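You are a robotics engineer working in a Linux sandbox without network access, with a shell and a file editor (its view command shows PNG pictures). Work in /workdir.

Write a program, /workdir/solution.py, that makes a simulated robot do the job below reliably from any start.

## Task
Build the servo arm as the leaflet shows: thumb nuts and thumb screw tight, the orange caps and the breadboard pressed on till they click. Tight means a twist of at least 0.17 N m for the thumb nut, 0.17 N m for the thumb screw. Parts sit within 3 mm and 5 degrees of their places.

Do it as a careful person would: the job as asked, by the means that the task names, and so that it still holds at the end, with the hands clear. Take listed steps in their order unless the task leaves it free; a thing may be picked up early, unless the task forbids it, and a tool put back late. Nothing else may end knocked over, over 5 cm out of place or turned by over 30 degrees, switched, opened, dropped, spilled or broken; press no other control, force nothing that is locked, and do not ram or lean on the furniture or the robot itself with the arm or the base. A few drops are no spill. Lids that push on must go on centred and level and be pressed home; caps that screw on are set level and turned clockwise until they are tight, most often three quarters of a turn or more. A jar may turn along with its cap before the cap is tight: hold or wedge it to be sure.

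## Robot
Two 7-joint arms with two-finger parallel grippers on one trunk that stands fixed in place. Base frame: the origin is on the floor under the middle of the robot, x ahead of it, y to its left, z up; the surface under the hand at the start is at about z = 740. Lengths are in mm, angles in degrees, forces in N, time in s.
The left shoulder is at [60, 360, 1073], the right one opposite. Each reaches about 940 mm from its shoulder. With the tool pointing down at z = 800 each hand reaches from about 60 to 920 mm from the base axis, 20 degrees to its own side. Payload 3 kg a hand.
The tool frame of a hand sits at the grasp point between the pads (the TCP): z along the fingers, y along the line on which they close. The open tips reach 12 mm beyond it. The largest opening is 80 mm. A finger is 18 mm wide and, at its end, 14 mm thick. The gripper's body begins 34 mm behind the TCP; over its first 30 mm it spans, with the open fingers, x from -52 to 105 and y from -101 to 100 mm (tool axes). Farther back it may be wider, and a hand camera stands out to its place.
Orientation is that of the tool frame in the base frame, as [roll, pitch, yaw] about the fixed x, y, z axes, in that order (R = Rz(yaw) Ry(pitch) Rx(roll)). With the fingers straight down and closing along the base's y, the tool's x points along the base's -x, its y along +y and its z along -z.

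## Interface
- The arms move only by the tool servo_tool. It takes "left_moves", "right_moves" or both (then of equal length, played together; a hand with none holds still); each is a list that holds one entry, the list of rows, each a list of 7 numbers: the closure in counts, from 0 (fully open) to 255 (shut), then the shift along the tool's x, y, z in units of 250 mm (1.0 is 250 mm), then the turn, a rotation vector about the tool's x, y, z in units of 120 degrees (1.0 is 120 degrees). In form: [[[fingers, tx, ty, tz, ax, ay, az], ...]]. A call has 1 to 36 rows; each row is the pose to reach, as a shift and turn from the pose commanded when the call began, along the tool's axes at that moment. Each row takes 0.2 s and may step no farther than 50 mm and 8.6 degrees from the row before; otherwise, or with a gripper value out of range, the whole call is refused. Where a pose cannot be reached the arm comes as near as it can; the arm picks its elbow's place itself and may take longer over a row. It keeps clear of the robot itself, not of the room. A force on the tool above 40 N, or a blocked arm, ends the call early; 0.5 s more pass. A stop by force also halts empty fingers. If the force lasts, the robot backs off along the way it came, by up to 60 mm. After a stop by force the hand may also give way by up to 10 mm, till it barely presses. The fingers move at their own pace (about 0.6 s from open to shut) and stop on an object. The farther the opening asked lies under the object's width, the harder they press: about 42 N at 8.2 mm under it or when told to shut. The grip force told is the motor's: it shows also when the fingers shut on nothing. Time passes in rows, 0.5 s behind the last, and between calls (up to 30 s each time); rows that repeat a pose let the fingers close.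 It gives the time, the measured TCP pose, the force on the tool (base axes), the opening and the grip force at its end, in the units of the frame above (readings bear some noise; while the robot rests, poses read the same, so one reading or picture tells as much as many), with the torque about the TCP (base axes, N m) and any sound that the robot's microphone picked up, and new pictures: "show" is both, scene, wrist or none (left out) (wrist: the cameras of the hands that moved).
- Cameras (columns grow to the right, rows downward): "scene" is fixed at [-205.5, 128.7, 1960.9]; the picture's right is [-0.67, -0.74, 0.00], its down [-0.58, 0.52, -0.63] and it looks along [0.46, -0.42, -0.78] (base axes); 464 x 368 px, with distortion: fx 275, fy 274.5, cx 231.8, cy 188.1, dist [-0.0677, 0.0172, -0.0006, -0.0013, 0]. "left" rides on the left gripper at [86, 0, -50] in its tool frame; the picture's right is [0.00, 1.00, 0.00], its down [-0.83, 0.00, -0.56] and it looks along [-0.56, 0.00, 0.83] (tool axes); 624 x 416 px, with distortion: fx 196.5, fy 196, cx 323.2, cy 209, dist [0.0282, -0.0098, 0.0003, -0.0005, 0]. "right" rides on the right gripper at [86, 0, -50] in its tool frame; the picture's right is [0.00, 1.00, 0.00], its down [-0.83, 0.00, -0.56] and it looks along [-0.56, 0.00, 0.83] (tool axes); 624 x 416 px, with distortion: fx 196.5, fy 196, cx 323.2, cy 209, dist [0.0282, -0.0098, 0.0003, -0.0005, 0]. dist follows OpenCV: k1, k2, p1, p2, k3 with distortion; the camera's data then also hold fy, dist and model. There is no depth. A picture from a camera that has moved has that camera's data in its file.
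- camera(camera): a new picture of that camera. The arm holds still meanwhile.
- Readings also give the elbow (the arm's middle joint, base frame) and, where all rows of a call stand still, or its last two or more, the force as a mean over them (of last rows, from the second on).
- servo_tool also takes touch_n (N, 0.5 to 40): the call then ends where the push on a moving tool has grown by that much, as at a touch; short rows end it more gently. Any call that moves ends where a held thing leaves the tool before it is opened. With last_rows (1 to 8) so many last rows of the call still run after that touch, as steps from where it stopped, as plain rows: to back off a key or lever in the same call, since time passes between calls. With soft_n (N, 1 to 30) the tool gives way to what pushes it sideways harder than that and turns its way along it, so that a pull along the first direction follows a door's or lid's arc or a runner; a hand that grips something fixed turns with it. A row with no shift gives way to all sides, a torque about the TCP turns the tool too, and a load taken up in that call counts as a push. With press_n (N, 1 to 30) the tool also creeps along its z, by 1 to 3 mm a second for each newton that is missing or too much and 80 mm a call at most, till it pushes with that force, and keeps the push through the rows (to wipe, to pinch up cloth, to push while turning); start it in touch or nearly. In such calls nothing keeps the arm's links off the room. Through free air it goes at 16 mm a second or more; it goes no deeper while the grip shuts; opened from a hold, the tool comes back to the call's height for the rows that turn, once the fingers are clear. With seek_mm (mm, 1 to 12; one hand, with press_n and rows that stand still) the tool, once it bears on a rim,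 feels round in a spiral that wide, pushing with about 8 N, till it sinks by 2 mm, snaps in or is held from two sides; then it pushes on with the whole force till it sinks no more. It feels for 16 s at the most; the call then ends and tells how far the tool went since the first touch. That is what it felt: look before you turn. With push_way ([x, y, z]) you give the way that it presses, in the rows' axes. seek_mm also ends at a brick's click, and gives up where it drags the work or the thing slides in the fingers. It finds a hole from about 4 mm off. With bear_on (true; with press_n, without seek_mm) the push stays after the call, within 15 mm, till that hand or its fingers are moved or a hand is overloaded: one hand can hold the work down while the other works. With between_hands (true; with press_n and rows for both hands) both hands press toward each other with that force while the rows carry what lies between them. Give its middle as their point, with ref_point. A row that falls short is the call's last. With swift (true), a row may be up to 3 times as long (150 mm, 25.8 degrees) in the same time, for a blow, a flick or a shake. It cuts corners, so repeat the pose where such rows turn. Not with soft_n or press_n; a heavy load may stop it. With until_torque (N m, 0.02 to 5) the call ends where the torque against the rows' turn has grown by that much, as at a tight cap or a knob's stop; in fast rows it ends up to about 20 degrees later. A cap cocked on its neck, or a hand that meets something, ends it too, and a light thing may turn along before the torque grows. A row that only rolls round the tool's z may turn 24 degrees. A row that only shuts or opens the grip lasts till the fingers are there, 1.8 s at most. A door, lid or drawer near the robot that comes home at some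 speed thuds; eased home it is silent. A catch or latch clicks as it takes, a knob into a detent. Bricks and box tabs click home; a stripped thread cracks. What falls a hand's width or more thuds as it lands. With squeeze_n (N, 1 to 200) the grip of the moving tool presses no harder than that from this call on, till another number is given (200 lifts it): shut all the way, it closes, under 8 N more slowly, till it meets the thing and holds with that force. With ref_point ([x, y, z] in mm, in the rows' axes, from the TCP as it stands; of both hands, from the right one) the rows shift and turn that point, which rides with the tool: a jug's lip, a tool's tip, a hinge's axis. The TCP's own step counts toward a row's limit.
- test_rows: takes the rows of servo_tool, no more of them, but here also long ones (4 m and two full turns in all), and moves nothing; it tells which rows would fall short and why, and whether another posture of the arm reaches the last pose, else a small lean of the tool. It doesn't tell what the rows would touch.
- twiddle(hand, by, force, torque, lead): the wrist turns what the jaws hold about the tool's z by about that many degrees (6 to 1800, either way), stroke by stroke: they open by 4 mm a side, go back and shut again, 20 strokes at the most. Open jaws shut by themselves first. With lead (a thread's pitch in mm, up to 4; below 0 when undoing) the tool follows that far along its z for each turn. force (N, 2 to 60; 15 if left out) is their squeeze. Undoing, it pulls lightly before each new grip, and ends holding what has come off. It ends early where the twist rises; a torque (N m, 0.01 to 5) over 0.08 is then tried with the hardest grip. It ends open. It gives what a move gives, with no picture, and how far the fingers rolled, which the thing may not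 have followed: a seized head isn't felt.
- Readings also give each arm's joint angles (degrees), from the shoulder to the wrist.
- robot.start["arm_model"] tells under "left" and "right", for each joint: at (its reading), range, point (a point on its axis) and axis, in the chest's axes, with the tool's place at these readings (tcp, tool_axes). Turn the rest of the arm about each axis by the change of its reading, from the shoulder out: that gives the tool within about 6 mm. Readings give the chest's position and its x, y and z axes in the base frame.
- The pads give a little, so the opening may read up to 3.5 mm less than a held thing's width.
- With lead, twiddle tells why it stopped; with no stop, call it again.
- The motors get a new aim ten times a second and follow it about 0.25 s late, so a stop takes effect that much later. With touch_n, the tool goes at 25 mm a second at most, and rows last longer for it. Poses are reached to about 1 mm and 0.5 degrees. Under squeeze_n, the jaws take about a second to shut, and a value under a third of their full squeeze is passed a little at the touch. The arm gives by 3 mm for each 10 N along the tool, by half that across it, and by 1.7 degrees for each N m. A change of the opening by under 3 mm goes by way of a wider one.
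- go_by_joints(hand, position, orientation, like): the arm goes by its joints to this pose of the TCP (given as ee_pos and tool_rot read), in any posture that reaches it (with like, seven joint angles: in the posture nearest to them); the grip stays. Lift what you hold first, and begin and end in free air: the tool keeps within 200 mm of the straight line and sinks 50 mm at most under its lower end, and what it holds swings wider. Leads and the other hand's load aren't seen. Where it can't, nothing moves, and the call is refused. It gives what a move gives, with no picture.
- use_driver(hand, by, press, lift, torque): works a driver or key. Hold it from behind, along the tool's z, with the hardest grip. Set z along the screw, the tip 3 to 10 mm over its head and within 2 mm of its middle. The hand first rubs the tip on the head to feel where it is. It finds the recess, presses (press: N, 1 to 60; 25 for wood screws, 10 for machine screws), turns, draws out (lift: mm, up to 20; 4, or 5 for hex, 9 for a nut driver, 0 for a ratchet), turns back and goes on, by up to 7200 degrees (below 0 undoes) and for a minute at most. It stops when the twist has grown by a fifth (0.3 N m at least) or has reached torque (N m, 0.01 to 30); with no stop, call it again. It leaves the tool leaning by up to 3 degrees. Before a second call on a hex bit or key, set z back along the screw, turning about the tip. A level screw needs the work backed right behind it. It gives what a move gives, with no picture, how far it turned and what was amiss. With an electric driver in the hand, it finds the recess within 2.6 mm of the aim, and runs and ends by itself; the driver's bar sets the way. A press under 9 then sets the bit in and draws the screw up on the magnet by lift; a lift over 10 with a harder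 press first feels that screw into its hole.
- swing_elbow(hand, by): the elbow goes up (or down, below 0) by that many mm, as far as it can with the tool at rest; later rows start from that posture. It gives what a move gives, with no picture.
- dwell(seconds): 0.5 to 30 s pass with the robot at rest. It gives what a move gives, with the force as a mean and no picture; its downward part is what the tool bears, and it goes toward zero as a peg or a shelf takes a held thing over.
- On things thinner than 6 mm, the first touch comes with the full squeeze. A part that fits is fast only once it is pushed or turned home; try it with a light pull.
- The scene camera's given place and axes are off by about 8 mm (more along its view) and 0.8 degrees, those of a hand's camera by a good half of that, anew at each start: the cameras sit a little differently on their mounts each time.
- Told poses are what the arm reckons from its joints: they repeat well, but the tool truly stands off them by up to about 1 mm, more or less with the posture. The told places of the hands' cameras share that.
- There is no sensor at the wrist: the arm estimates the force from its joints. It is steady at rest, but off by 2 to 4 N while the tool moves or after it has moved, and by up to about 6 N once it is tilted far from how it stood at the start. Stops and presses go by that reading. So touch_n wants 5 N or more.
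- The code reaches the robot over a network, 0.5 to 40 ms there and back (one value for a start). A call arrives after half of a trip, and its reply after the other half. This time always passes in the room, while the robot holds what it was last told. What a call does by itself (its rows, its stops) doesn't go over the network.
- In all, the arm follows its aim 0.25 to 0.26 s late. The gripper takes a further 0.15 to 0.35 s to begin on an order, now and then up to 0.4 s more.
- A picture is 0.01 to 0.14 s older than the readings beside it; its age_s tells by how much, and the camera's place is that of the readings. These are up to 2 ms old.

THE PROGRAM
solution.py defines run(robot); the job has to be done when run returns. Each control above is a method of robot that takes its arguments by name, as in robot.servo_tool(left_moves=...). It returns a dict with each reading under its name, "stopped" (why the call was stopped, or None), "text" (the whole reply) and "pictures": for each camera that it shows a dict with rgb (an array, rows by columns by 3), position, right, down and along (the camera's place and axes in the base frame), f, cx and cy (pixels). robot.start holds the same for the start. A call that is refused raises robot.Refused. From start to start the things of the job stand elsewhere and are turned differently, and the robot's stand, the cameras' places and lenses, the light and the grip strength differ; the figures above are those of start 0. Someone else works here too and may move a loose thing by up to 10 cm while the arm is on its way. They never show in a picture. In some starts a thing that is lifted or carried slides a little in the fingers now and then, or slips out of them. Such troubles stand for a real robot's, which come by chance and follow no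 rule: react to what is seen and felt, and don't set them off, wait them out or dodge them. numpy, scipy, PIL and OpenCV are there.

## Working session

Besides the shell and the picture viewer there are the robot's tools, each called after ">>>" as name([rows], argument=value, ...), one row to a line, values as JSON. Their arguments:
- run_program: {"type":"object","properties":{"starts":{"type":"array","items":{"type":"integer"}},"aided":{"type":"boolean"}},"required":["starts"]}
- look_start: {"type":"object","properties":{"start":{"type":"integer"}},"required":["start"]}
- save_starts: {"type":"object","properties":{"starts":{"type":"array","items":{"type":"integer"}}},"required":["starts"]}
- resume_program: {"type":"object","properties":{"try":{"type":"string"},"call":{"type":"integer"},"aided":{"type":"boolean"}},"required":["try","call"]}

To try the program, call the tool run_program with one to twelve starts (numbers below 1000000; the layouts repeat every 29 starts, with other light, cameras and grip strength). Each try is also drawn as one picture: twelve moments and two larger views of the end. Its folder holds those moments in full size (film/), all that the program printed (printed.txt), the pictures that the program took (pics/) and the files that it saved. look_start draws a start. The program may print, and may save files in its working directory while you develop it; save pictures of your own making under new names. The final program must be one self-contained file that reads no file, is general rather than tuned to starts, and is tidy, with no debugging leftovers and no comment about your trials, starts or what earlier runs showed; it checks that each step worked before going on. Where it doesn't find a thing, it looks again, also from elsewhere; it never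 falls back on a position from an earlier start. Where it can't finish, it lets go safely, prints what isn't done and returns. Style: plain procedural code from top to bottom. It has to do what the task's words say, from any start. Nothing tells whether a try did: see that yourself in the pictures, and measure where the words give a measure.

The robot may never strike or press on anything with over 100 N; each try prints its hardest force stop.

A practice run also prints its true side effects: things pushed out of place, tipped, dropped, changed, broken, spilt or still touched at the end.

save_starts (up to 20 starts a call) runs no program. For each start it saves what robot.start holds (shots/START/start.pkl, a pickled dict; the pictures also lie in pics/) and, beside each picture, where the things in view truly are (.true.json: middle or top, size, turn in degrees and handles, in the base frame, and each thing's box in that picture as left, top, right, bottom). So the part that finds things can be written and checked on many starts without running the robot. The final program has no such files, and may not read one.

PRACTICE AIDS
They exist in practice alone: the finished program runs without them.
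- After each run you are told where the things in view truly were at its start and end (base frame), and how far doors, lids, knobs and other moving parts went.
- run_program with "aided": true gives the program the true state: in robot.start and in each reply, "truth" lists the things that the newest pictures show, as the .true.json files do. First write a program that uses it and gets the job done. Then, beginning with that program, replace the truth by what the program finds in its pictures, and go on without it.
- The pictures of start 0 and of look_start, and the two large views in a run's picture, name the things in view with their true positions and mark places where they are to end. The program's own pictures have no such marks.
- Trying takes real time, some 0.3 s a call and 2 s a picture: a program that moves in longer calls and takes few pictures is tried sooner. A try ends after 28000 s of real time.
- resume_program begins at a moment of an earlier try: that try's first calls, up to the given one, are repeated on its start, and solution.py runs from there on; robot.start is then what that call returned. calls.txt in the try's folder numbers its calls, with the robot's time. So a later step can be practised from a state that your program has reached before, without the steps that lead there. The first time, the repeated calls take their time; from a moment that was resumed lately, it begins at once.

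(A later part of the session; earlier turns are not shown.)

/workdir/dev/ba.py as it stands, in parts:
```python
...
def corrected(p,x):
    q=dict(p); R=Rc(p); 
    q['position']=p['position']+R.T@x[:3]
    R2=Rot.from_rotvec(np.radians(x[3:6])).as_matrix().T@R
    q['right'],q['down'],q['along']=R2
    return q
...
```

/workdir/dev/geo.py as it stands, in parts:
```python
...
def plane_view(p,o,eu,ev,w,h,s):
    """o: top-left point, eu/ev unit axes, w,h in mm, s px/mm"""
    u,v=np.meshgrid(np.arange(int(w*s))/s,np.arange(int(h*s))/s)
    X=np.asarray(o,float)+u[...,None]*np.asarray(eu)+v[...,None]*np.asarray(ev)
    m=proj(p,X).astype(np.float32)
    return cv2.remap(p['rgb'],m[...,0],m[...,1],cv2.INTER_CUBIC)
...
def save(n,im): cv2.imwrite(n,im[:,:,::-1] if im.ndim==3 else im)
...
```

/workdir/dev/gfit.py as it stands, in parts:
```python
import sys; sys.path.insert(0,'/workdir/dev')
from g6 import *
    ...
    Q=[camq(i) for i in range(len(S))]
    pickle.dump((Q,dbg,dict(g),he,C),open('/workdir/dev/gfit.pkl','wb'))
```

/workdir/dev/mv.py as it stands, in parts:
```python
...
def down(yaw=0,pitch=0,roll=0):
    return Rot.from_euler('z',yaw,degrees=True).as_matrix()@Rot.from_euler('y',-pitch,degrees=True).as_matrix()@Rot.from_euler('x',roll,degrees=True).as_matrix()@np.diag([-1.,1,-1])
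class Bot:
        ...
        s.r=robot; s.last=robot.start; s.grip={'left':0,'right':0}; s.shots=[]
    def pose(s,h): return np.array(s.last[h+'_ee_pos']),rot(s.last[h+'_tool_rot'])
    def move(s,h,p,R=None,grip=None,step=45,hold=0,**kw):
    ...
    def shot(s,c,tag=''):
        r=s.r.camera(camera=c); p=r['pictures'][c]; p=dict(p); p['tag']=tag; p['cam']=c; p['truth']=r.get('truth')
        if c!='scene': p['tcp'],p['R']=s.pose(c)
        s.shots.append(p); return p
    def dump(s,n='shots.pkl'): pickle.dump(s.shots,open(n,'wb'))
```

View /workdir/view/m.png

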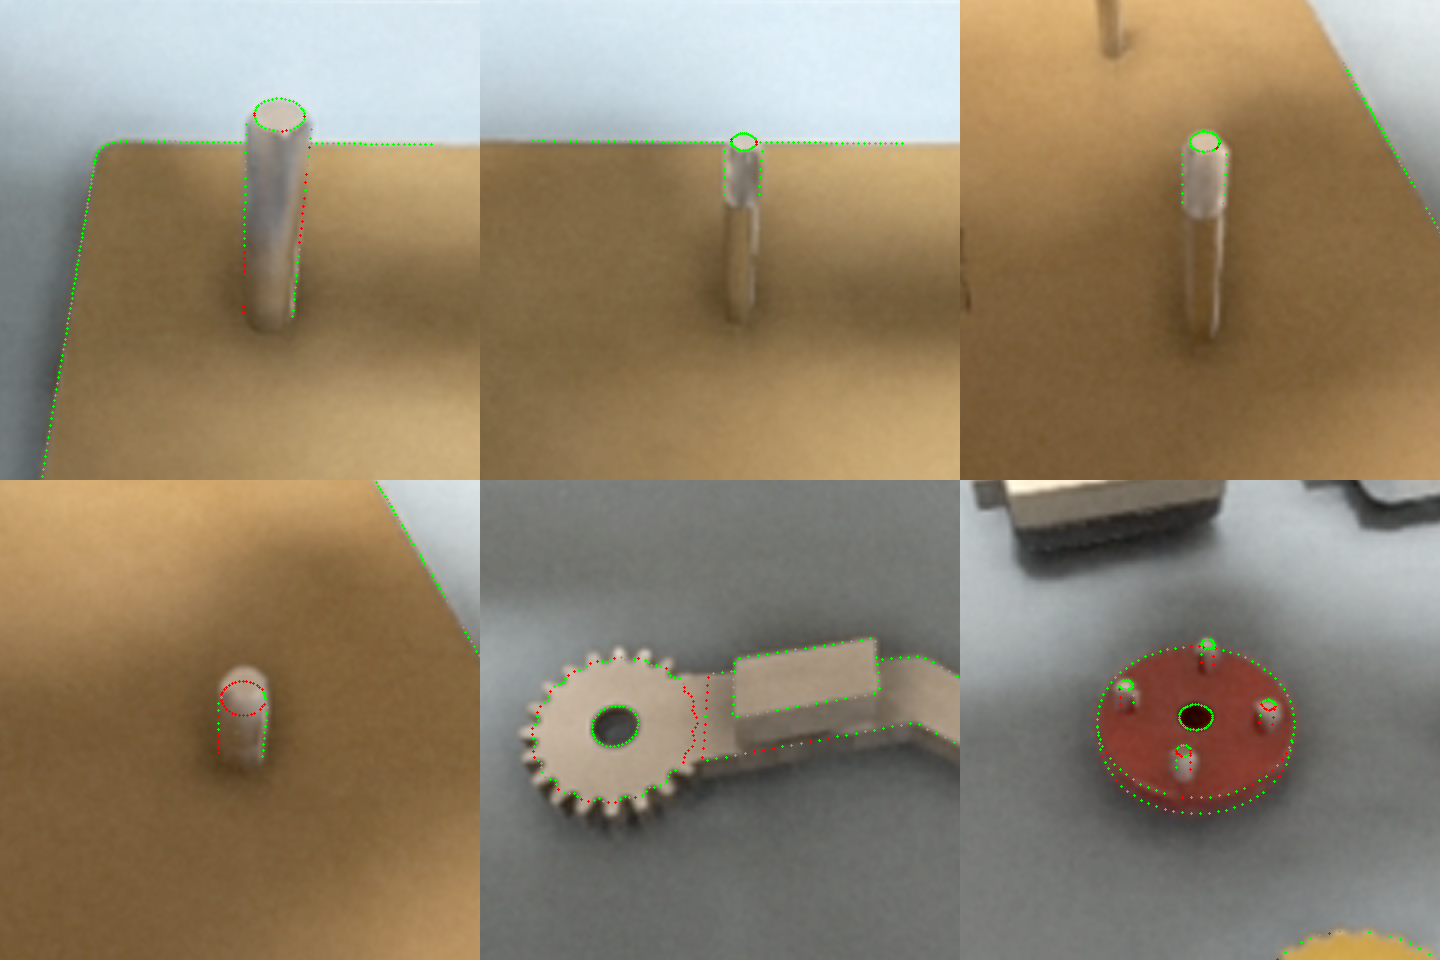

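```bash
cd /workdir && cat > solution.py <<'E'
import sys,os
sys.path.insert(0,'/workdir/dev')
from mv import *
np.set_printoptions(precision=2,suppress=True,linewidth=200)
def run(robot):
    b=Bot(robot)
    def rep(h,tag,r=None):
        r=r or b.last; print(tag,'t',r['time'],r[h+'_ee_pos'],r[h+'_tool_rot'],'F',r[h+'_ft_force'],'T',r[h+'_torque'],'w',r[h+'_gripper_width'],r[h+'_finger_force'],r['stopped'])
    def raw(h,rows,**kw):
        b.last=robot.servo_tool(**{h+'_moves':[[[b.grip[h],*(np.array(r[:3])/250.).tolist(),*(np.array(r[3:6])/120.).tolist()] for r in rows]]},**kw); return b.last
    b.move('right',[600,-400,950],down())
    h='left'
    b.move(h,[700,200,900],down()); rep(h,'first')
    for k in range(3): b.last=robot.dwell(seconds=0.5); rep(h,'dwell')
    for k in range(3): raw(h,[[0,0,0,0,0,0]]); rep(h,'still')
    for k in range(4): raw(h,[[0.3,0,0,0,0,0]]); rep(h,'x-0.3')
    for k in range(4): raw(h,[[0,0.3,0,0,0,0]]); rep(h,'y+0.3')
    for k in range(4): raw(h,[[0,0,0,0,0,0.3]]); rep(h,'rz')
    for k in range(5): b.move(h,[700,200,900],down()); rep(h,'iter')
    for h,p in (('left',[830,290,790]),('right',[760,-360,790])):
        b.move(h,[p[0],p[1],900],down())
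        if h=='right': p=[850,-200,790]; b.move(h,[p[0],p[1],900],down())
        for g in (0,64,128,192,230,255):
            b.move(h,[p[0],p[1],830],down(),grip=g,hold=5); rep(h,f'grip{g}'); b.shot(h,f'g{g}')
        b.move(h,[p[0],p[1],768],down()); rep(h,'above')
        raw(h,[[0,0,0.5*k,0,0,0] for k in range(1,30)],touch_n=5); rep(h,'touch'); print(b.last['text'])
        b.last=robot.dwell(seconds=0.5); rep(h,'dwell'); b.shot(h,'touch')
        for k in range(3): raw(h,[[0,0,1,0,0,0]]*3); rep(h,'push')
        for k in range(7): raw(h,[[0,0,-1,0,0,0]]*3); rep(h,'back')
        b.move(h,[p[0],p[1],900],down()); b.move(h,[600,400 if h=='left' else -400,950],down())
    b.dump()
E
```

```text
(no output)
```

>>> run_program(starts=[0], aided=true)

```text
start 0: the program ran to its end; ended at 93 s after 84 calls; force stops 0; side effects: none; picture: runs/007_start0/film.png
truly, at the start (base frame, mm): fibreboard arm base middle [790.0, -25.0, 778.0], turned -90.0 degrees; counterweight middle [762.0, 201.0, 759.0], turned -90.0 degrees; spacer sleeve middle [620.0, 197.0, 761.0], turned -90.0 degrees; counterweight middle [848.0, 205.0, 759.0], turned -90.0 degrees; spacer sleeve middle [688.0, 250.0, 761.0], turned -90.0 degrees; black servo mount middle [690.0, 60.0, 759.0], turned -90.0 degrees; pan servo middle [689.0, 175.0, 771.0], turned -98.0 degrees; silver servo clamp middle [690.0, -80.0, 761.0], turned -90.0 degrees; glide post middle [765.0, 267.0, 775.0], turned -90.0 degrees; servo horn middle [620.0, -183.0, 757.0], turned -70.0 degrees; arm boom middle [620.0, -44.0, 772.0], turned -90.0 degrees; claw servo middle [687.0, -185.0, 764.0], turned -80.0 degrees; left claw finger middle [828.0, -270.0, 756.0], turned -90.0 degrees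; right claw finger middle [767.0, -270.0, 756.0], turned -90.0 degrees; claw cover middle [695.0, -303.0, 759.0], turned -90.0 degrees; thumb nut middle [618.0, 90.0, 756.0], turned -90.0 degrees
truly, at the end (base frame, mm): fibreboard arm base middle [790.0, -25.0, 778.0], turned -90.0 degrees; counterweight middle [762.0, 201.0, 759.0], turned -90.0 degrees; counterweight middle [848.0, 205.0, 759.0], turned -90.0 degrees; black servo mount middle [690.0, 60.0, 759.0], turned -90.0 degrees; pan servo middle [689.0, 175.0, 771.0], turned -98.0 degrees; silver servo clamp middle [690.0, -80.0, 761.0], turned -90.0 degrees; glide post middle [765.0, 267.0, 775.0], turned -90.0 degrees; servo horn middle [620.0, -183.0, 757.0], turned -70.0 degrees; arm boom middle [620.0, -44.0, 772.0], turned -90.0 degrees; claw servo middle [687.0, -185.0, 764.0], turned -80.0 degrees; left claw finger middle [828.0, -270.0, 756.0], turned -90.0 degrees; right claw finger middle [767.0, -270.0, 756.0], turned -90.0 degrees; claw cover middle [695.0, -303.0, 759.0], turned -90.0 degrees; thumb nut middle [618.0, 90.0, 756.0], turned -90.0 degrees; thumb nut middle [622.0, 146.0, 756.0], turned -90.0 degrees; controller breadboard middle [625.0, 261.0, 763.0], turned -82.0 degrees
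-0.08, 0.01] w 20.0 0.1 None
grip230 t 65.8 [850.0, -200.1, 829.7] [-179.9, 0.1, 179.9] F [-0.2, -0.1, 0.4] T [0.11, -0.02, 0.1] w 7.9 0.1 None
grip255 t 67.5 [850.0, -200.1, 829.6] [-179.9, 0.1, 179.9] F [0.0, -0.3, 0.2] T [0.13, 0.02, 0.08] w 0.0 32.4 None
above t 68.4 [847.4, -200.5, 798.7] [-179.9, 0.0, 179.9] F [-0.2, -1.5, 0.1] T [0.18, -0.05, -0.03] w 0.0 32.1 None
touch t 74.9 [846.7, -200.9, 785.7] [-179.9, -0.1, 179.9] F [0.4, -0.3, -0.4] T [0.22, -0.04, -0.06] w 0.0 32.8 None
time: 74.9
left_ee_pos: [600.7, 399.5, 949.5]
left_tool_rot: [-180.0, 0.0, -179.8]
left_ft_force: [0.4, -1.0, -1.7]
left_torque: [0.2, -0.2, -0.05]
left_gripper_width: 0.0
left_finger_force: 32.8
left_joint angles: [-4.4, 8.3, 0.2, 127.4, 0.0, 44.3, -3.9]
left_elbow: [186.8, 369.1, 1373.9]
right_ee_pos: [846.7, -200.9, 785.7]
right_tool_rot: [-179.9, -0.1, 179.9]
right_ft_force: [0.4, -0.3, -0.4]
right_torque: [0.22, -0.04, -0.06]
right_gripper_width: 0.0
right_finger_force: 32.8
right_joint angles: [11.4, 80.6, 0.1, 28.9, -0.2, 70.6, 11.6]
right_elbow: [379.0, -294.9, 1043.0]
right joints allow a turn about the tool's z of: [10.0, 0.0]
chest position: [0.2, -0.0, 1073.0]
chest axes: [[1.0, 0.0, 0.0], [0.0, 1.0, 0.0], [0.0, 0.0, 1.0]]
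dwell t 75.9 [846.6, -200.9, 785.7] [-179.9, -0.1, 179.9] F [0.1, -0.6, -0.2] T [0.21, -0.07, -0.06] w 0.0 32.8 None
push t 77.1 [846.8, -200.9, 784.7] [-179.9, 0.0, 179.9] F [-1.6, -1.1, 1.0] T [0.25, -0.24, -0.01] w 0.0 32.2 None
push t 78.4 [846.4, -200.6, 783.7] [-179.9, 0.1, 179.9] F [-1.7, 0.0, 0.1] T [0.16, -0.27, 0.03] w 0.0 32.5 None
push t 79.7 [846.4, -200.8, 782.1] [-179.9, 0.0, 179.9] F [-0.6, -0.8, -0.1] T [0.23, -0.16, 0.0] w 0.0 33.2 None
back t 80.9 [846.7, -201.1, 782.9] [-179.9, 0.0, 179.9] F [-0.6, -0.9, 0.2] T [0.31, -0.18, -0.04] w 0.0 32.6 None
back t 82.2 [845.1, -200.8, 784.1] [-179.9, 0.1, 179.9] F [-0.3, 0.2, -0.9] T [0.11, -0.06, 0.03] w 0.0 31.6 None
back t 83.5 [845.1, -201.0, 785.2] [-179.9, 0.1, 179.9] F [0.3, -0.4, 0.2] T [0.18, -0.03, 0.02] w 0.0 32.2 None
back t 84.9 [846.8, -200.8, 785.9] [-179.9, 0.0, 179.9] F [-0.5, 1.4, -0.2] T [-0.05, -0.03, -0.02] w 0.0 32.3 None
back t 86.0 [846.8, -200.7, 787.3] [-179.9, 0.0, 179.9] F [-1.1, 0.4, -1.1] T [0.04, -0.08, -0.01] w 0.0 32.6 None
back t 87.1 [847.2, -200.9, 788.1] [-179.9, 0.0, 179.9] F [-1.0, 0.7, -1.4] T [-0.01, -0.08, 0.02] w 0.0 33.0 None
back t 88.2 [847.3, -200.6, 789.1] [-179.9, 0.0, 179.9] F [-1.2, -0.1, -1.7] T [0.06, -0.15, -0.03] w 0.0 32.6 None
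```

```bash
cd /workdir && d=$(ls -d runs/* | tail -1); grep -v -E "^(left|right|chest|time)" $d/printed.txt; grep -E "^(left|right) " $d/printed.txt; python3 - <<E
import sys; sys.path.insert(0,'dev')
from geo import *
S=pickle.load(open('$d/shots.pkl','rb'))
L=[cv2.resize((255*(s['rgb'][230:390,180:470]/255.)**.6).astype(np.uint8)[::-1,::-1],None,fx=2.2,fy=2.2,interpolation=cv2.INTER_CUBIC) for s in (S[0],S[2],S[5],S[6])]
save('view/m.png',np.vstack([np.hstack(L[:2]),np.hstack(L[2:])]))
E
```

```text
first t 2.9 [699.8, 200.2, 900.7] [180.0, -0.1, -180.0] F [0.0, -0.5, 0.0] T [0.01, -0.14, -0.13] w 80.1 0.1 None
dwell t 3.9 [699.8, 199.8, 900.0] [180.0, 0.0, -180.0] F [-0.8, -0.4, -1.2] T [0.08, -0.25, -0.08] w 80.1 0.1 None
dwell t 4.9 [699.8, 199.8, 900.1] [180.0, 0.0, -180.0] F [-0.4, -0.2, -1.3] T [0.05, -0.21, -0.08] w 80.1 0.1 None
dwell t 5.9 [699.8, 199.8, 900.1] [180.0, 0.0, -180.0] F [-0.5, -0.6, -1.3] T [0.1, -0.21, -0.09] w 80.1 0.0 None
still t 6.6 [699.8, 199.8, 900.1] [180.0, 0.0, -180.0] F [-0.5, -0.8, -1.2] T [0.11, -0.21, -0.09] w 80.1 0.1 None
still t 7.3 [699.8, 199.8, 900.1] [180.0, 0.0, -180.0] F [-0.6, -0.6, -1.0] T [0.1, -0.22, -0.09] w 80.1 0.2 None
still t 8.0 [699.8, 199.8, 900.1] [180.0, 0.0, -180.0] F [-0.7, -0.6, -1.2] T [0.1, -0.23, -0.09] w 80.1 0.1 None
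x-0.3 t 8.7 [699.8, 199.8, 900.1] [180.0, 0.0, -180.0] F [-0.5, -0.7, -1.1] T [0.12, -0.21, -0.09] w 80.1 0.2 None
x-0.3 t 9.4 [699.8, 199.8, 900.1] [180.0, 0.0, -180.0] F [-0.2, -0.8, -1.1] T [0.14, -0.2, -0.08] w 80.1 0.1 None
x-0.3 t 10.1 [699.8, 199.8, 900.1] [180.0, 0.0, -180.0] F [-0.4, -1.1, -1.3] T [0.17, -0.19, -0.09] w 80.1 0.0 None
x-0.3 t 10.8 [698.6, 199.8, 900.2] [180.0, 0.0, -180.0] F [-0.4, -0.5, -1.9] T [0.11, -0.19, -0.04] w 80.1 0.2 None
y+0.3 t 11.6 [698.7, 199.9, 900.1] [180.0, 0.0, -180.0] F [-0.1, 0.2, -1.5] T [0.04, -0.19, -0.08] w 80.1 0.1 None
y+0.3 t 12.3 [699.5, 200.9, 899.8] [180.0, 0.0, -180.0] F [-0.5, -1.0, -0.8] T [0.12, -0.23, -0.08] w 80.1 0.1 None
y+0.3 t 13.0 [699.4, 200.8, 899.8] [180.0, 0.0, -180.0] F [-0.6, -0.7, -1.1] T [0.11, -0.24, -0.08] w 80.1 0.1 None
y+0.3 t 13.7 [699.4, 200.8, 899.9] [180.0, 0.0, -180.0] F [-0.3, -0.8, -0.7] T [0.12, -0.2, -0.09] w 80.1 0.0 None
rz t 14.4 [699.4, 200.8, 899.8] [180.0, 0.0, -180.0] F [-0.4, -0.7, -0.9] T [0.11, -0.22, -0.09] w 80.1 0.2 None
rz t 15.1 [699.4, 200.9, 899.8] [180.0, 0.0, 179.5] F [-0.7, -1.2, -0.4] T [0.21, -0.29, -0.12] w 80.1 0.0 None
rz t 15.8 [699.4, 200.9, 899.8] [-180.0, 0.0, 179.0] F [-0.5, -0.9, 0.0] T [0.15, -0.23, -0.11] w 80.1 0.1 None
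rz t 16.6 [699.4, 200.9, 899.8] [-180.0, 0.0, 179.0] F [-0.1, -1.0, -0.1] T [0.15, -0.19, -0.13] w 80.1 0.2 None
iter t 17.3 [700.2, 200.2, 900.0] [180.0, 0.0, 179.8] F [0.1, -0.4, -0.9] T [0.07, -0.12, -0.03] w 80.1 0.1 None
iter t 18.0 [700.1, 200.4, 899.9] [180.0, 0.0, 179.8] F [-0.2, 0.1, -0.7] T [-0.01, -0.16, -0.03] w 80.1 0.1 None
iter t 18.7 [699.1, 199.4, 899.9] [-180.0, 0.0, -179.7] F [0.8, -0.4, -1.1] T [0.05, -0.08, -0.04] w 80.1 0.0 None
iter t 19.4 [700.0, 200.1, 900.0] [-180.0, 0.0, 179.8] F [-0.2, -0.2, -0.6] T [0.02, -0.25, -0.1] w 80.1 0.1 None
iter t 20.1 [700.0, 200.1, 900.0] [-180.0, 0.0, 179.8] F [-0.4, -0.5, -0.8] T [0.11, -0.26, -0.11] w 80.1 0.1 None
grip0 t 23.5 [830.1, 289.6, 830.1] [180.0, 0.1, -179.8] F [1.2, 0.4, -0.1] T [0.07, -0.16, 0.0] w 80.1 0.0 None
grip64 t 25.2 [830.1, 289.6, 830.2] [180.0, 0.1, 179.7] F [0.4, 0.3, -0.3] T [0.04, -0.22, 0.07] w 60.1 0.0 None
grip128 t 26.9 [830.0, 290.1, 830.0] [180.0, 0.1, -179.8] F [-0.2, 0.2, -0.4] T [0.14, -0.2, 0.12] w 40.0 0.2 None
grip192 t 28.7 [829.9, 290.1, 830.1] [180.0, 0.1, -179.8] F [0.1, 0.1, -0.9] T [0.15, -0.16, 0.15] w 20.0 0.0 None
grip230 t 30.4 [830.0, 290.0, 830.4] [-180.0, -0.3, 179.7] F [-0.6, -0.4, -1.1] T [0.21, -0.23, 0.12] w 7.9 0.1 None
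grip255 t 32.1 [830.2, 290.0, 829.5] [-180.0, -0.3, -179.8] F [-0.4, 0.1, -1.6] T [0.14, -0.17, 0.11] w 0.0 32.5 None
above t 33.1 [830.0, 290.0, 768.3] [180.0, 0.2, 179.7] F [-0.4, 0.6, 0.1] T [0.01, -0.26, 0.05] w 0.0 32.0 None
touch t 37.8 [830.1, 290.1, 761.1] [180.0, 0.2, 179.7] F [-0.4, -0.1, -0.5] T [0.23, -0.35, 0.01] w 0.0 32.5 stopped in row 21 (left hand): the force on the tool changed by as much as was asked; the commanded pose now lies on the row's line, as far along as the tool got
stopped in row 21 (left hand): the force on the tool changed by as much as was asked; the commanded pose now lies on the row's line, as far along as the tool got
dwell t 38.8 [830.3, 290.1, 761.1] [180.0, 0.2, 179.7] F [0.0, -0.7, -0.5] T [0.29, -0.31, 0.01] w 0.0 32.5 None
push t 39.9 [830.3, 290.1, 761.1] [180.0, 0.2, 179.7] F [-0.8, -0.4, 1.4] T [0.27, -0.32, -0.01] w 0.0 32.8 None
push t 41.0 [830.3, 290.1, 761.1] [180.0, 0.2, 179.7] F [-1.7, -0.9, 3.4] T [0.32, -0.3, 0.0] w 0.0 32.6 None
push t 42.1 [830.3, 290.1, 761.1] [180.0, 0.2, 179.7] F [-2.6, -0.1, 5.2] T [0.25, -0.25, 0.01] w 0.0 32.5 None
back t 43.2 [830.3, 290.1, 761.1] [180.0, 0.2, 179.7] F [-1.6, -0.6, 3.9] T [0.29, -0.29, -0.01] w 0.0 32.5 None
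back t 44.3 [830.3, 290.1, 761.1] [180.0, 0.2, 179.7] F [-0.8, -0.4, 2.1] T [0.26, -0.34, -0.01] w 0.0 32.5 None
back t 45.4 [830.2, 290.1, 761.1] [180.0, 0.2, 179.7] F [-0.5, -0.5, 0.0] T [0.25, -0.39, -0.03] w 0.0 32.6 None
back t 46.6 [830.1, 289.8, 762.1] [180.0, 0.2, 179.7] F [-0.4, -1.1, -1.4] T [0.34, -0.3, -0.11] w 0.0 32.9 None
back t 47.7 [830.0, 290.1, 763.3] [180.0, 0.2, 179.7] F [0.0, -1.3, -1.8] T [0.32, -0.24, -0.07] w 0.0 32.8 None
back t 48.8 [830.1, 289.9, 764.1] [180.0, 0.2, 179.7] F [-0.9, -0.4, -1.2] T [0.18, -0.32, -0.07] w 0.0 32.3 None
back t 49.9 [830.2, 289.9, 765.0] [180.0, 0.2, 179.7] F [-1.1, -0.8, -1.7] T [0.26, -0.33, -0.08] w 0.0 31.9 None
grip0 t 58.9 [850.0, -201.1, 830.3] [-179.9, 0.1, 179.9] F [-0.5, -0.8, -0.9] T [0.31, -0.07, -0.01] w 80.1 0.1 None
grip64 t 60.6 [850.0, -199.6, 829.5] [-179.9, 0.2, 179.9] F [-0.1, -1.1, 0.8] T [0.28, -0.06, -0.02] w 60.1 0.1 None
grip128 t 62.3 [850.1, -199.5, 830.3] [-179.9, 0.2, 179.9] F [-0.5, -0.4, -1.0] T [0.18, -0.1, 0.01] w 40.0 0.1 None
grip192 t 64.0 [849.8, -200.3, 830.0] [179.7, -0.3, -179.6] F [-0.3, 0.3, -1.1] T [0.08, -0.08, 0.01] w 20.0 0.1 None
grip230 t 65.8 [850.0, -200.1, 829.7] [-179.9, 0.1, 179.9] F [-0.2, -0.1, 0.4] T [0.11, -0.02, 0.1] w 7.9 0.1 None
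grip255 t 67.5 [850.0, -200.1, 829.6] [-179.9, 0.1, 179.9] F [0.0, -0.3, 0.2] T [0.13, 0.02, 0.08] w 0.0 32.4 None
above t 68.4 [847.4, -200.5, 798.7] [-179.9, 0.0, 179.9] F [-0.2, -1.5, 0.1] T [0.18, -0.05, -0.03] w 0.0 32.1 None
touch t 74.9 [846.7, -200.9, 785.7] [-179.9, -0.1, 179.9] F [0.4, -0.3, -0.4] T [0.22, -0.04, -0.06] w 0.0 32.8 None
dwell t 75.9 [846.6, -200.9, 785.7] [-179.9, -0.1, 179.9] F [0.1, -0.6, -0.2] T [0.21, -0.07, -0.06] w 0.0 32.8 None
push t 77.1 [846.8, -200.9, 784.7] [-179.9, 0.0, 179.9] F [-1.6, -1.1, 1.0] T [0.25, -0.24, -0.01] w 0.0 32.2 None
push t 78.4 [846.4, -200.6, 783.7] [-179.9, 0.1, 179.9] F [-1.7, 0.0, 0.1] T [0.16, -0.27, 0.03] w 0.0 32.5 None
push t 79.7 [846.4, -200.8, 782.1] [-179.9, 0.0, 179.9] F [-0.6, -0.8, -0.1] T [0.23, -0.16, 0.0] w 0.0 33.2 None
back t 80.9 [846.7, -201.1, 782.9] [-179.9, 0.0, 179.9] F [-0.6, -0.9, 0.2] T [0.31, -0.18, -0.04] w 0.0 32.6 None
back t 82.2 [845.1, -200.8, 784.1] [-179.9, 0.1, 179.9] F [-0.3, 0.2, -0.9] T [0.11, -0.06, 0.03] w 0.0 31.6 None
back t 83.5 [845.1, -201.0, 785.2] [-179.9, 0.1, 179.9] F [0.3, -0.4, 0.2] T [0.18, -0.03, 0.02] w 0.0 32.2 None
back t 84.9 [846.8, -200.8, 785.9] [-179.9, 0.0, 179.9] F [-0.5, 1.4, -0.2] T [-0.05, -0.03, -0.02] w 0.0 32.3 None
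back t 86.0 [846.8, -200.7, 787.3] [-179.9, 0.0, 179.9] F [-1.1, 0.4, -1.1] T [0.04, -0.08, -0.01] w 0.0 32.6 None
back t 87.1 [847.2, -200.9, 788.1] [-179.9, 0.0, 179.9] F [-1.0, 0.7, -1.4] T [-0.01, -0.08, 0.02] w 0.0 33.0 None
back t 88.2 [847.3, -200.6, 789.1] [-179.9, 0.0, 179.9] F [-1.2, -0.1, -1.7] T [0.06, -0.15, -0.03] w 0.0 32.6 None
left joints allow a turn about the tool's z of: [230.0, -120.0]
right joints allow a turn about the tool's z of: [10.0, 0.0]
```

View /workdir/view/m.png

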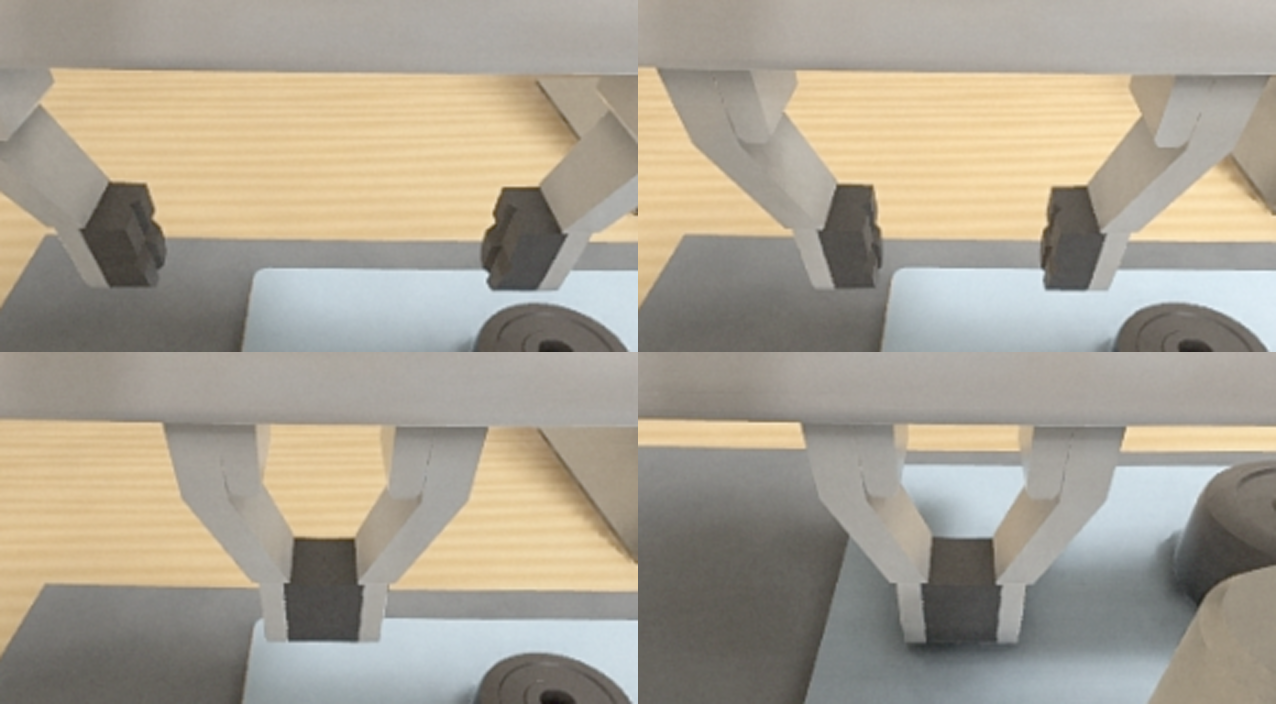

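```bash
cd /workdir && cat > solution.py <<'E'
import sys,os
sys.path.insert(0,'/workdir/dev')
from mv import *
np.set_printoptions(precision=2,suppress=True,linewidth=200)
def run(robot):
    b=Bot(robot)
    def rep(h,tag,r=None):
        r=r or b.last; print(tag,'t',r['time'],r[h+'_ee_pos'],r[h+'_tool_rot'],'F',r[h+'_ft_force'],'T',r[h+'_torque'],'w',r[h+'_gripper_width'],r[h+'_finger_force'],r['stopped'])
    def raw(h,rows,**kw):
        b.last=robot.servo_tool(**{h+'_moves':[[[b.grip[h],*(np.array(r[:3])/250.).tolist(),*(np.array(r[3:6])/120.).tolist()] for r in rows]]},**kw); return b.last
    b.move('right',[600,-400,950],down())
    h='left'
    b.move(h,[790,100,850],down(),grip=170); b.move(h,[790,100,785],down(),hold=2); rep(h,'at')
    b.move(h,[790,100,785],down(),grip=255,hold=8,squeeze_n=15); rep(h,'grip')
    for k in range(5):
        raw(h,[[0.7,0,0,0,0,0],[1.4,0,0,0,0,0]]+[[2,0,0,0,0,0]]*4); rep(h,'pull')
    b.grip[h]=170; raw(h,[[0]*6]*5)
    b.move(h,[790,100,850],down()); b.shot(h)
E
```

```text
(no output)
```

>>> run_program(starts=[0], aided=true)

```text
start 0: the program ran to its end; ended at 19 s after 12 calls; force stops 0; side effects: none; picture: runs/008_start0/film.png
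truly, at the start (base frame, mm): fibreboard arm base middle [790.0, -25.0, 778.0], turned -90.0 degrees; counterweight middle [762.0, 201.0, 759.0], turned -90.0 degrees; spacer sleeve middle [620.0, 197.0, 761.0], turned -90.0 degrees; counterweight middle [848.0, 205.0, 759.0], turned -90.0 degrees; spacer sleeve middle [688.0, 250.0, 761.0], turned -90.0 degrees; black servo mount middle [690.0, 60.0, 759.0], turned -90.0 degrees; pan servo middle [689.0, 175.0, 771.0], turned -98.0 degrees; silver servo clamp middle [690.0, -80.0, 761.0], turned -90.0 degrees; glide post middle [765.0, 267.0, 775.0], turned -90.0 degrees; servo horn middle [620.0, -183.0, 757.0], turned -70.0 degrees; arm boom middle [620.0, -44.0, 772.0], turned -90.0 degrees; claw servo middle [687.0, -185.0, 764.0], turned -80.0 degrees; left claw finger middle [828.0, -270.0, 756.0], turned -90.0 degrees; right claw finger middle [767.0, -270.0, 756.0], turned -90.0 degrees; claw cover middle [695.0, -303.0, 759.0], turned -90.0 degrees; thumb nut middle [618.0, 90.0, 756.0], turned -90.0 degrees
truly, at the end (base frame, mm): fibreboard arm base middle [785.0, -25.0, 778.0], turned -88.0 degrees; counterweight middle [762.0, 201.0, 759.0], turned -90.0 degrees; counterweight middle [848.0, 205.0, 759.0], turned -90.0 degrees; spacer sleeve middle [688.0, 250.0, 761.0], turned -90.0 degrees; black servo mount middle [690.0, 60.0, 759.0], turned -90.0 degrees; pan servo middle [689.0, 175.0, 771.0], turned -98.0 degrees; silver servo clamp middle [690.0, -80.0, 761.0], turned -90.0 degrees; glide post middle [765.0, 267.0, 775.0], turned -90.0 degrees; servo horn middle [620.0, -183.0, 757.0], turned -70.0 degrees; arm boom middle [620.0, -44.0, 772.0], turned -90.0 degrees; claw servo middle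 [687.0, -185.0, 764.0], turned -80.0 degrees; left claw finger middle [828.0, -270.0, 756.0], turned -90.0 degrees; right claw finger middle [767.0, -270.0, 756.0], turned -90.0 degrees; claw cover middle [695.0, -303.0, 759.0], turned -90.0 degrees; thumb nut middle [618.0, 90.0, 756.0], turned -90.0 degrees; thumb nut middle [622.0, 146.0, 756.0], turned -90.0 degrees
at t 4.8 [790.4, 99.6, 784.1] [180.0, 0.0, -179.9] F [0.4, -0.2, -0.6] T [0.03, -0.22, -0.02] w 26.8 0.1 None
grip t 7.6 [790.0, 100.1, 785.6] [-180.0, 0.0, 179.6] F [-1.2, -0.7, -1.1] T [0.05, -0.15, -0.08] w 9.9 16.3 None
pull t 9.3 [787.8, 100.3, 785.4] [-180.0, 0.0, 179.6] F [-0.7, 0.3, 0.2] T [0.27, -0.19, 0.04] w 9.9 16.3 None
pull t 11.0 [785.9, 100.4, 785.6] [-180.0, 0.0, 179.6] F [-0.2, 0.5, -1.1] T [0.19, -0.14, -0.07] w 9.9 16.9 None
pull t 12.7 [784.8, 100.5, 785.6] [-180.0, 0.0, 179.6] F [-0.4, 0.3, -0.4] T [0.3, -0.11, -0.09] w 9.9 16.1 None
pull t 14.4 [781.8, 100.4, 785.3] [-180.0, 0.0, 179.6] F [-0.2, 1.0, -0.5] T [0.26, -0.19, -0.14] w 9.9 17.0 None
pull t 16.1 [780.3, 100.5, 785.4] [-180.0, 0.0, 179.6] F [1.0, -0.3, -1.0] T [0.17, -0.13, -0.12] w 9.9 16.7 None
```

View /workdir/runs/008_start0/film.png

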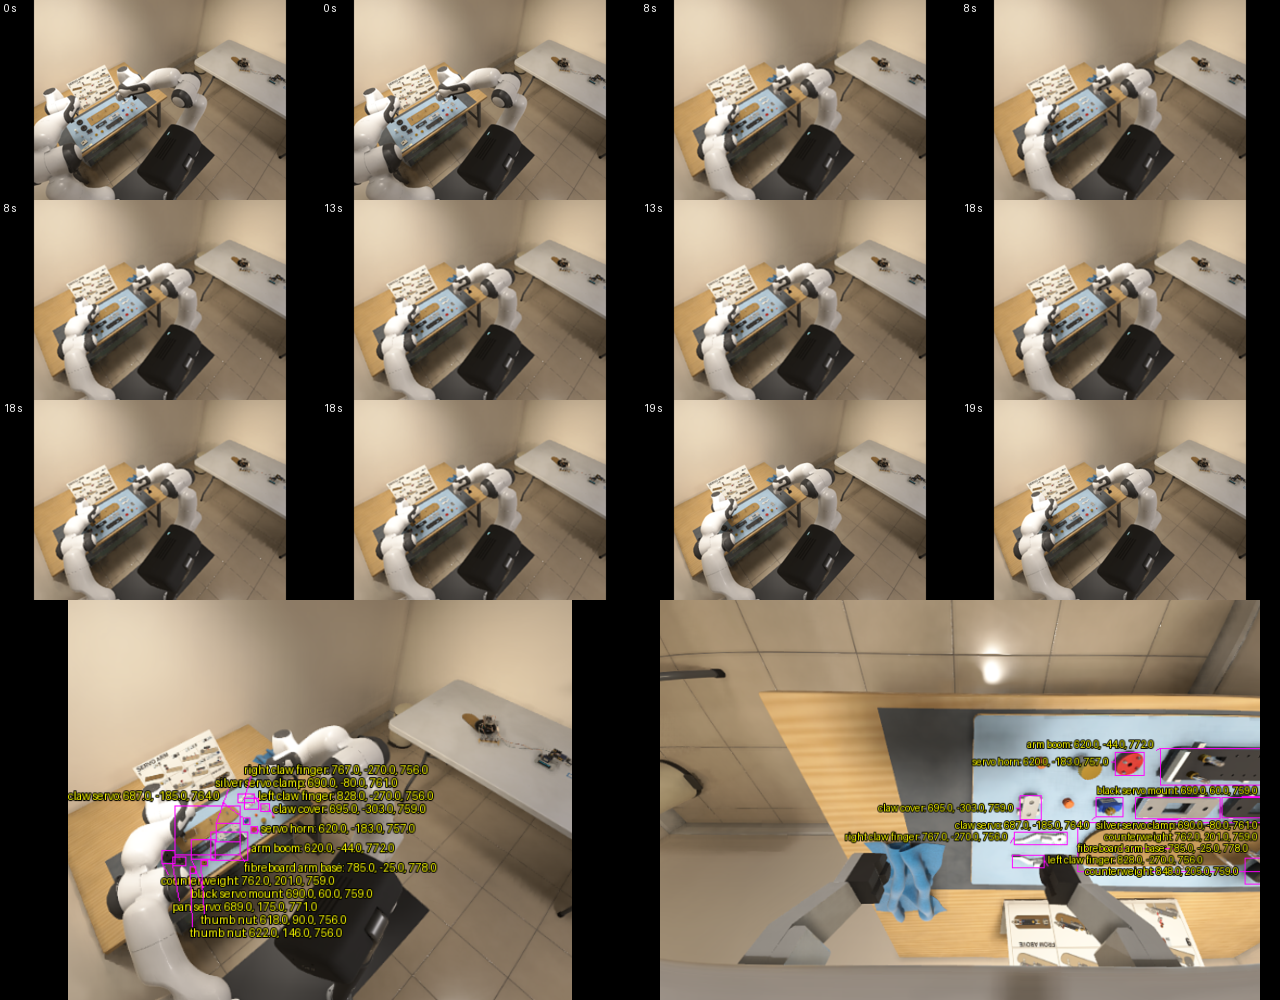

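```bash
cd /workdir && cat > /tmp/a.py <<'E'
import sys; sys.path.insert(0,'dev')
from gfit import *
Q,dbg,G,he,C=pickle.load(open('dev/gfit.pkl','rb'))
F=np.diag([-1.,1,-1]); L=[]
for h in ('left','right'):
    I=[i for i in range(len(Q)) if Q[i]['cam']==h]
    cs=[corrected(S[i],he[h]) for i in I]
    pos=np.mean([F@S[i]['R'].T@(c['position']-S[i]['tcp']) for i,c in zip(I,cs)],0)+[0,0,0.4]
    R=Rot.from_matrix([F@S[i]['R'].T@Rc(c).T for i,c in zip(I,cs)]).mean().as_matrix().T
    p=dict(S[I[0]]); p['position']=pos; p['right'],p['down'],p['along']=R; p['rgb']=(255*(np.mean([S[i]['rgb'] for i in I],0)/255)**.6).astype(np.uint8)
    print(h,pos); s=9; row=[]
    for y0 in (75,-30):
        im=plane_view(p,[-9,y0,38],[0,-1,0],[0,0,-1],45,55,s).copy()
        for y in range(y0-45,y0+1,5):
            for z in range(-15,36,5): cv2.circle(im,((y0-y)*s,(38-z)*s),1,(0,255,0) if (y%10 or z%10) else (255,0,255),-1)
            if y%10==0: cv2.putText(im,str(y),((y0-y)*s-8,12),0,.4,(255,255,0))
        for z in range(-10,36,10): cv2.putText(im,str(z),(0,(38-z)*s+4),0,.4,(255,255,0))
        row.append(im)
    L+=row
    pickle.dump(p,open(f'/tmp/fing_{h}.pkl','wb'))
save('view/m.png',np.hstack(L))
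E
python3 /tmp/a.py
```

```text
left [-86.33   0.17  59.02]
right [-81.61   2.51  53.04]
```

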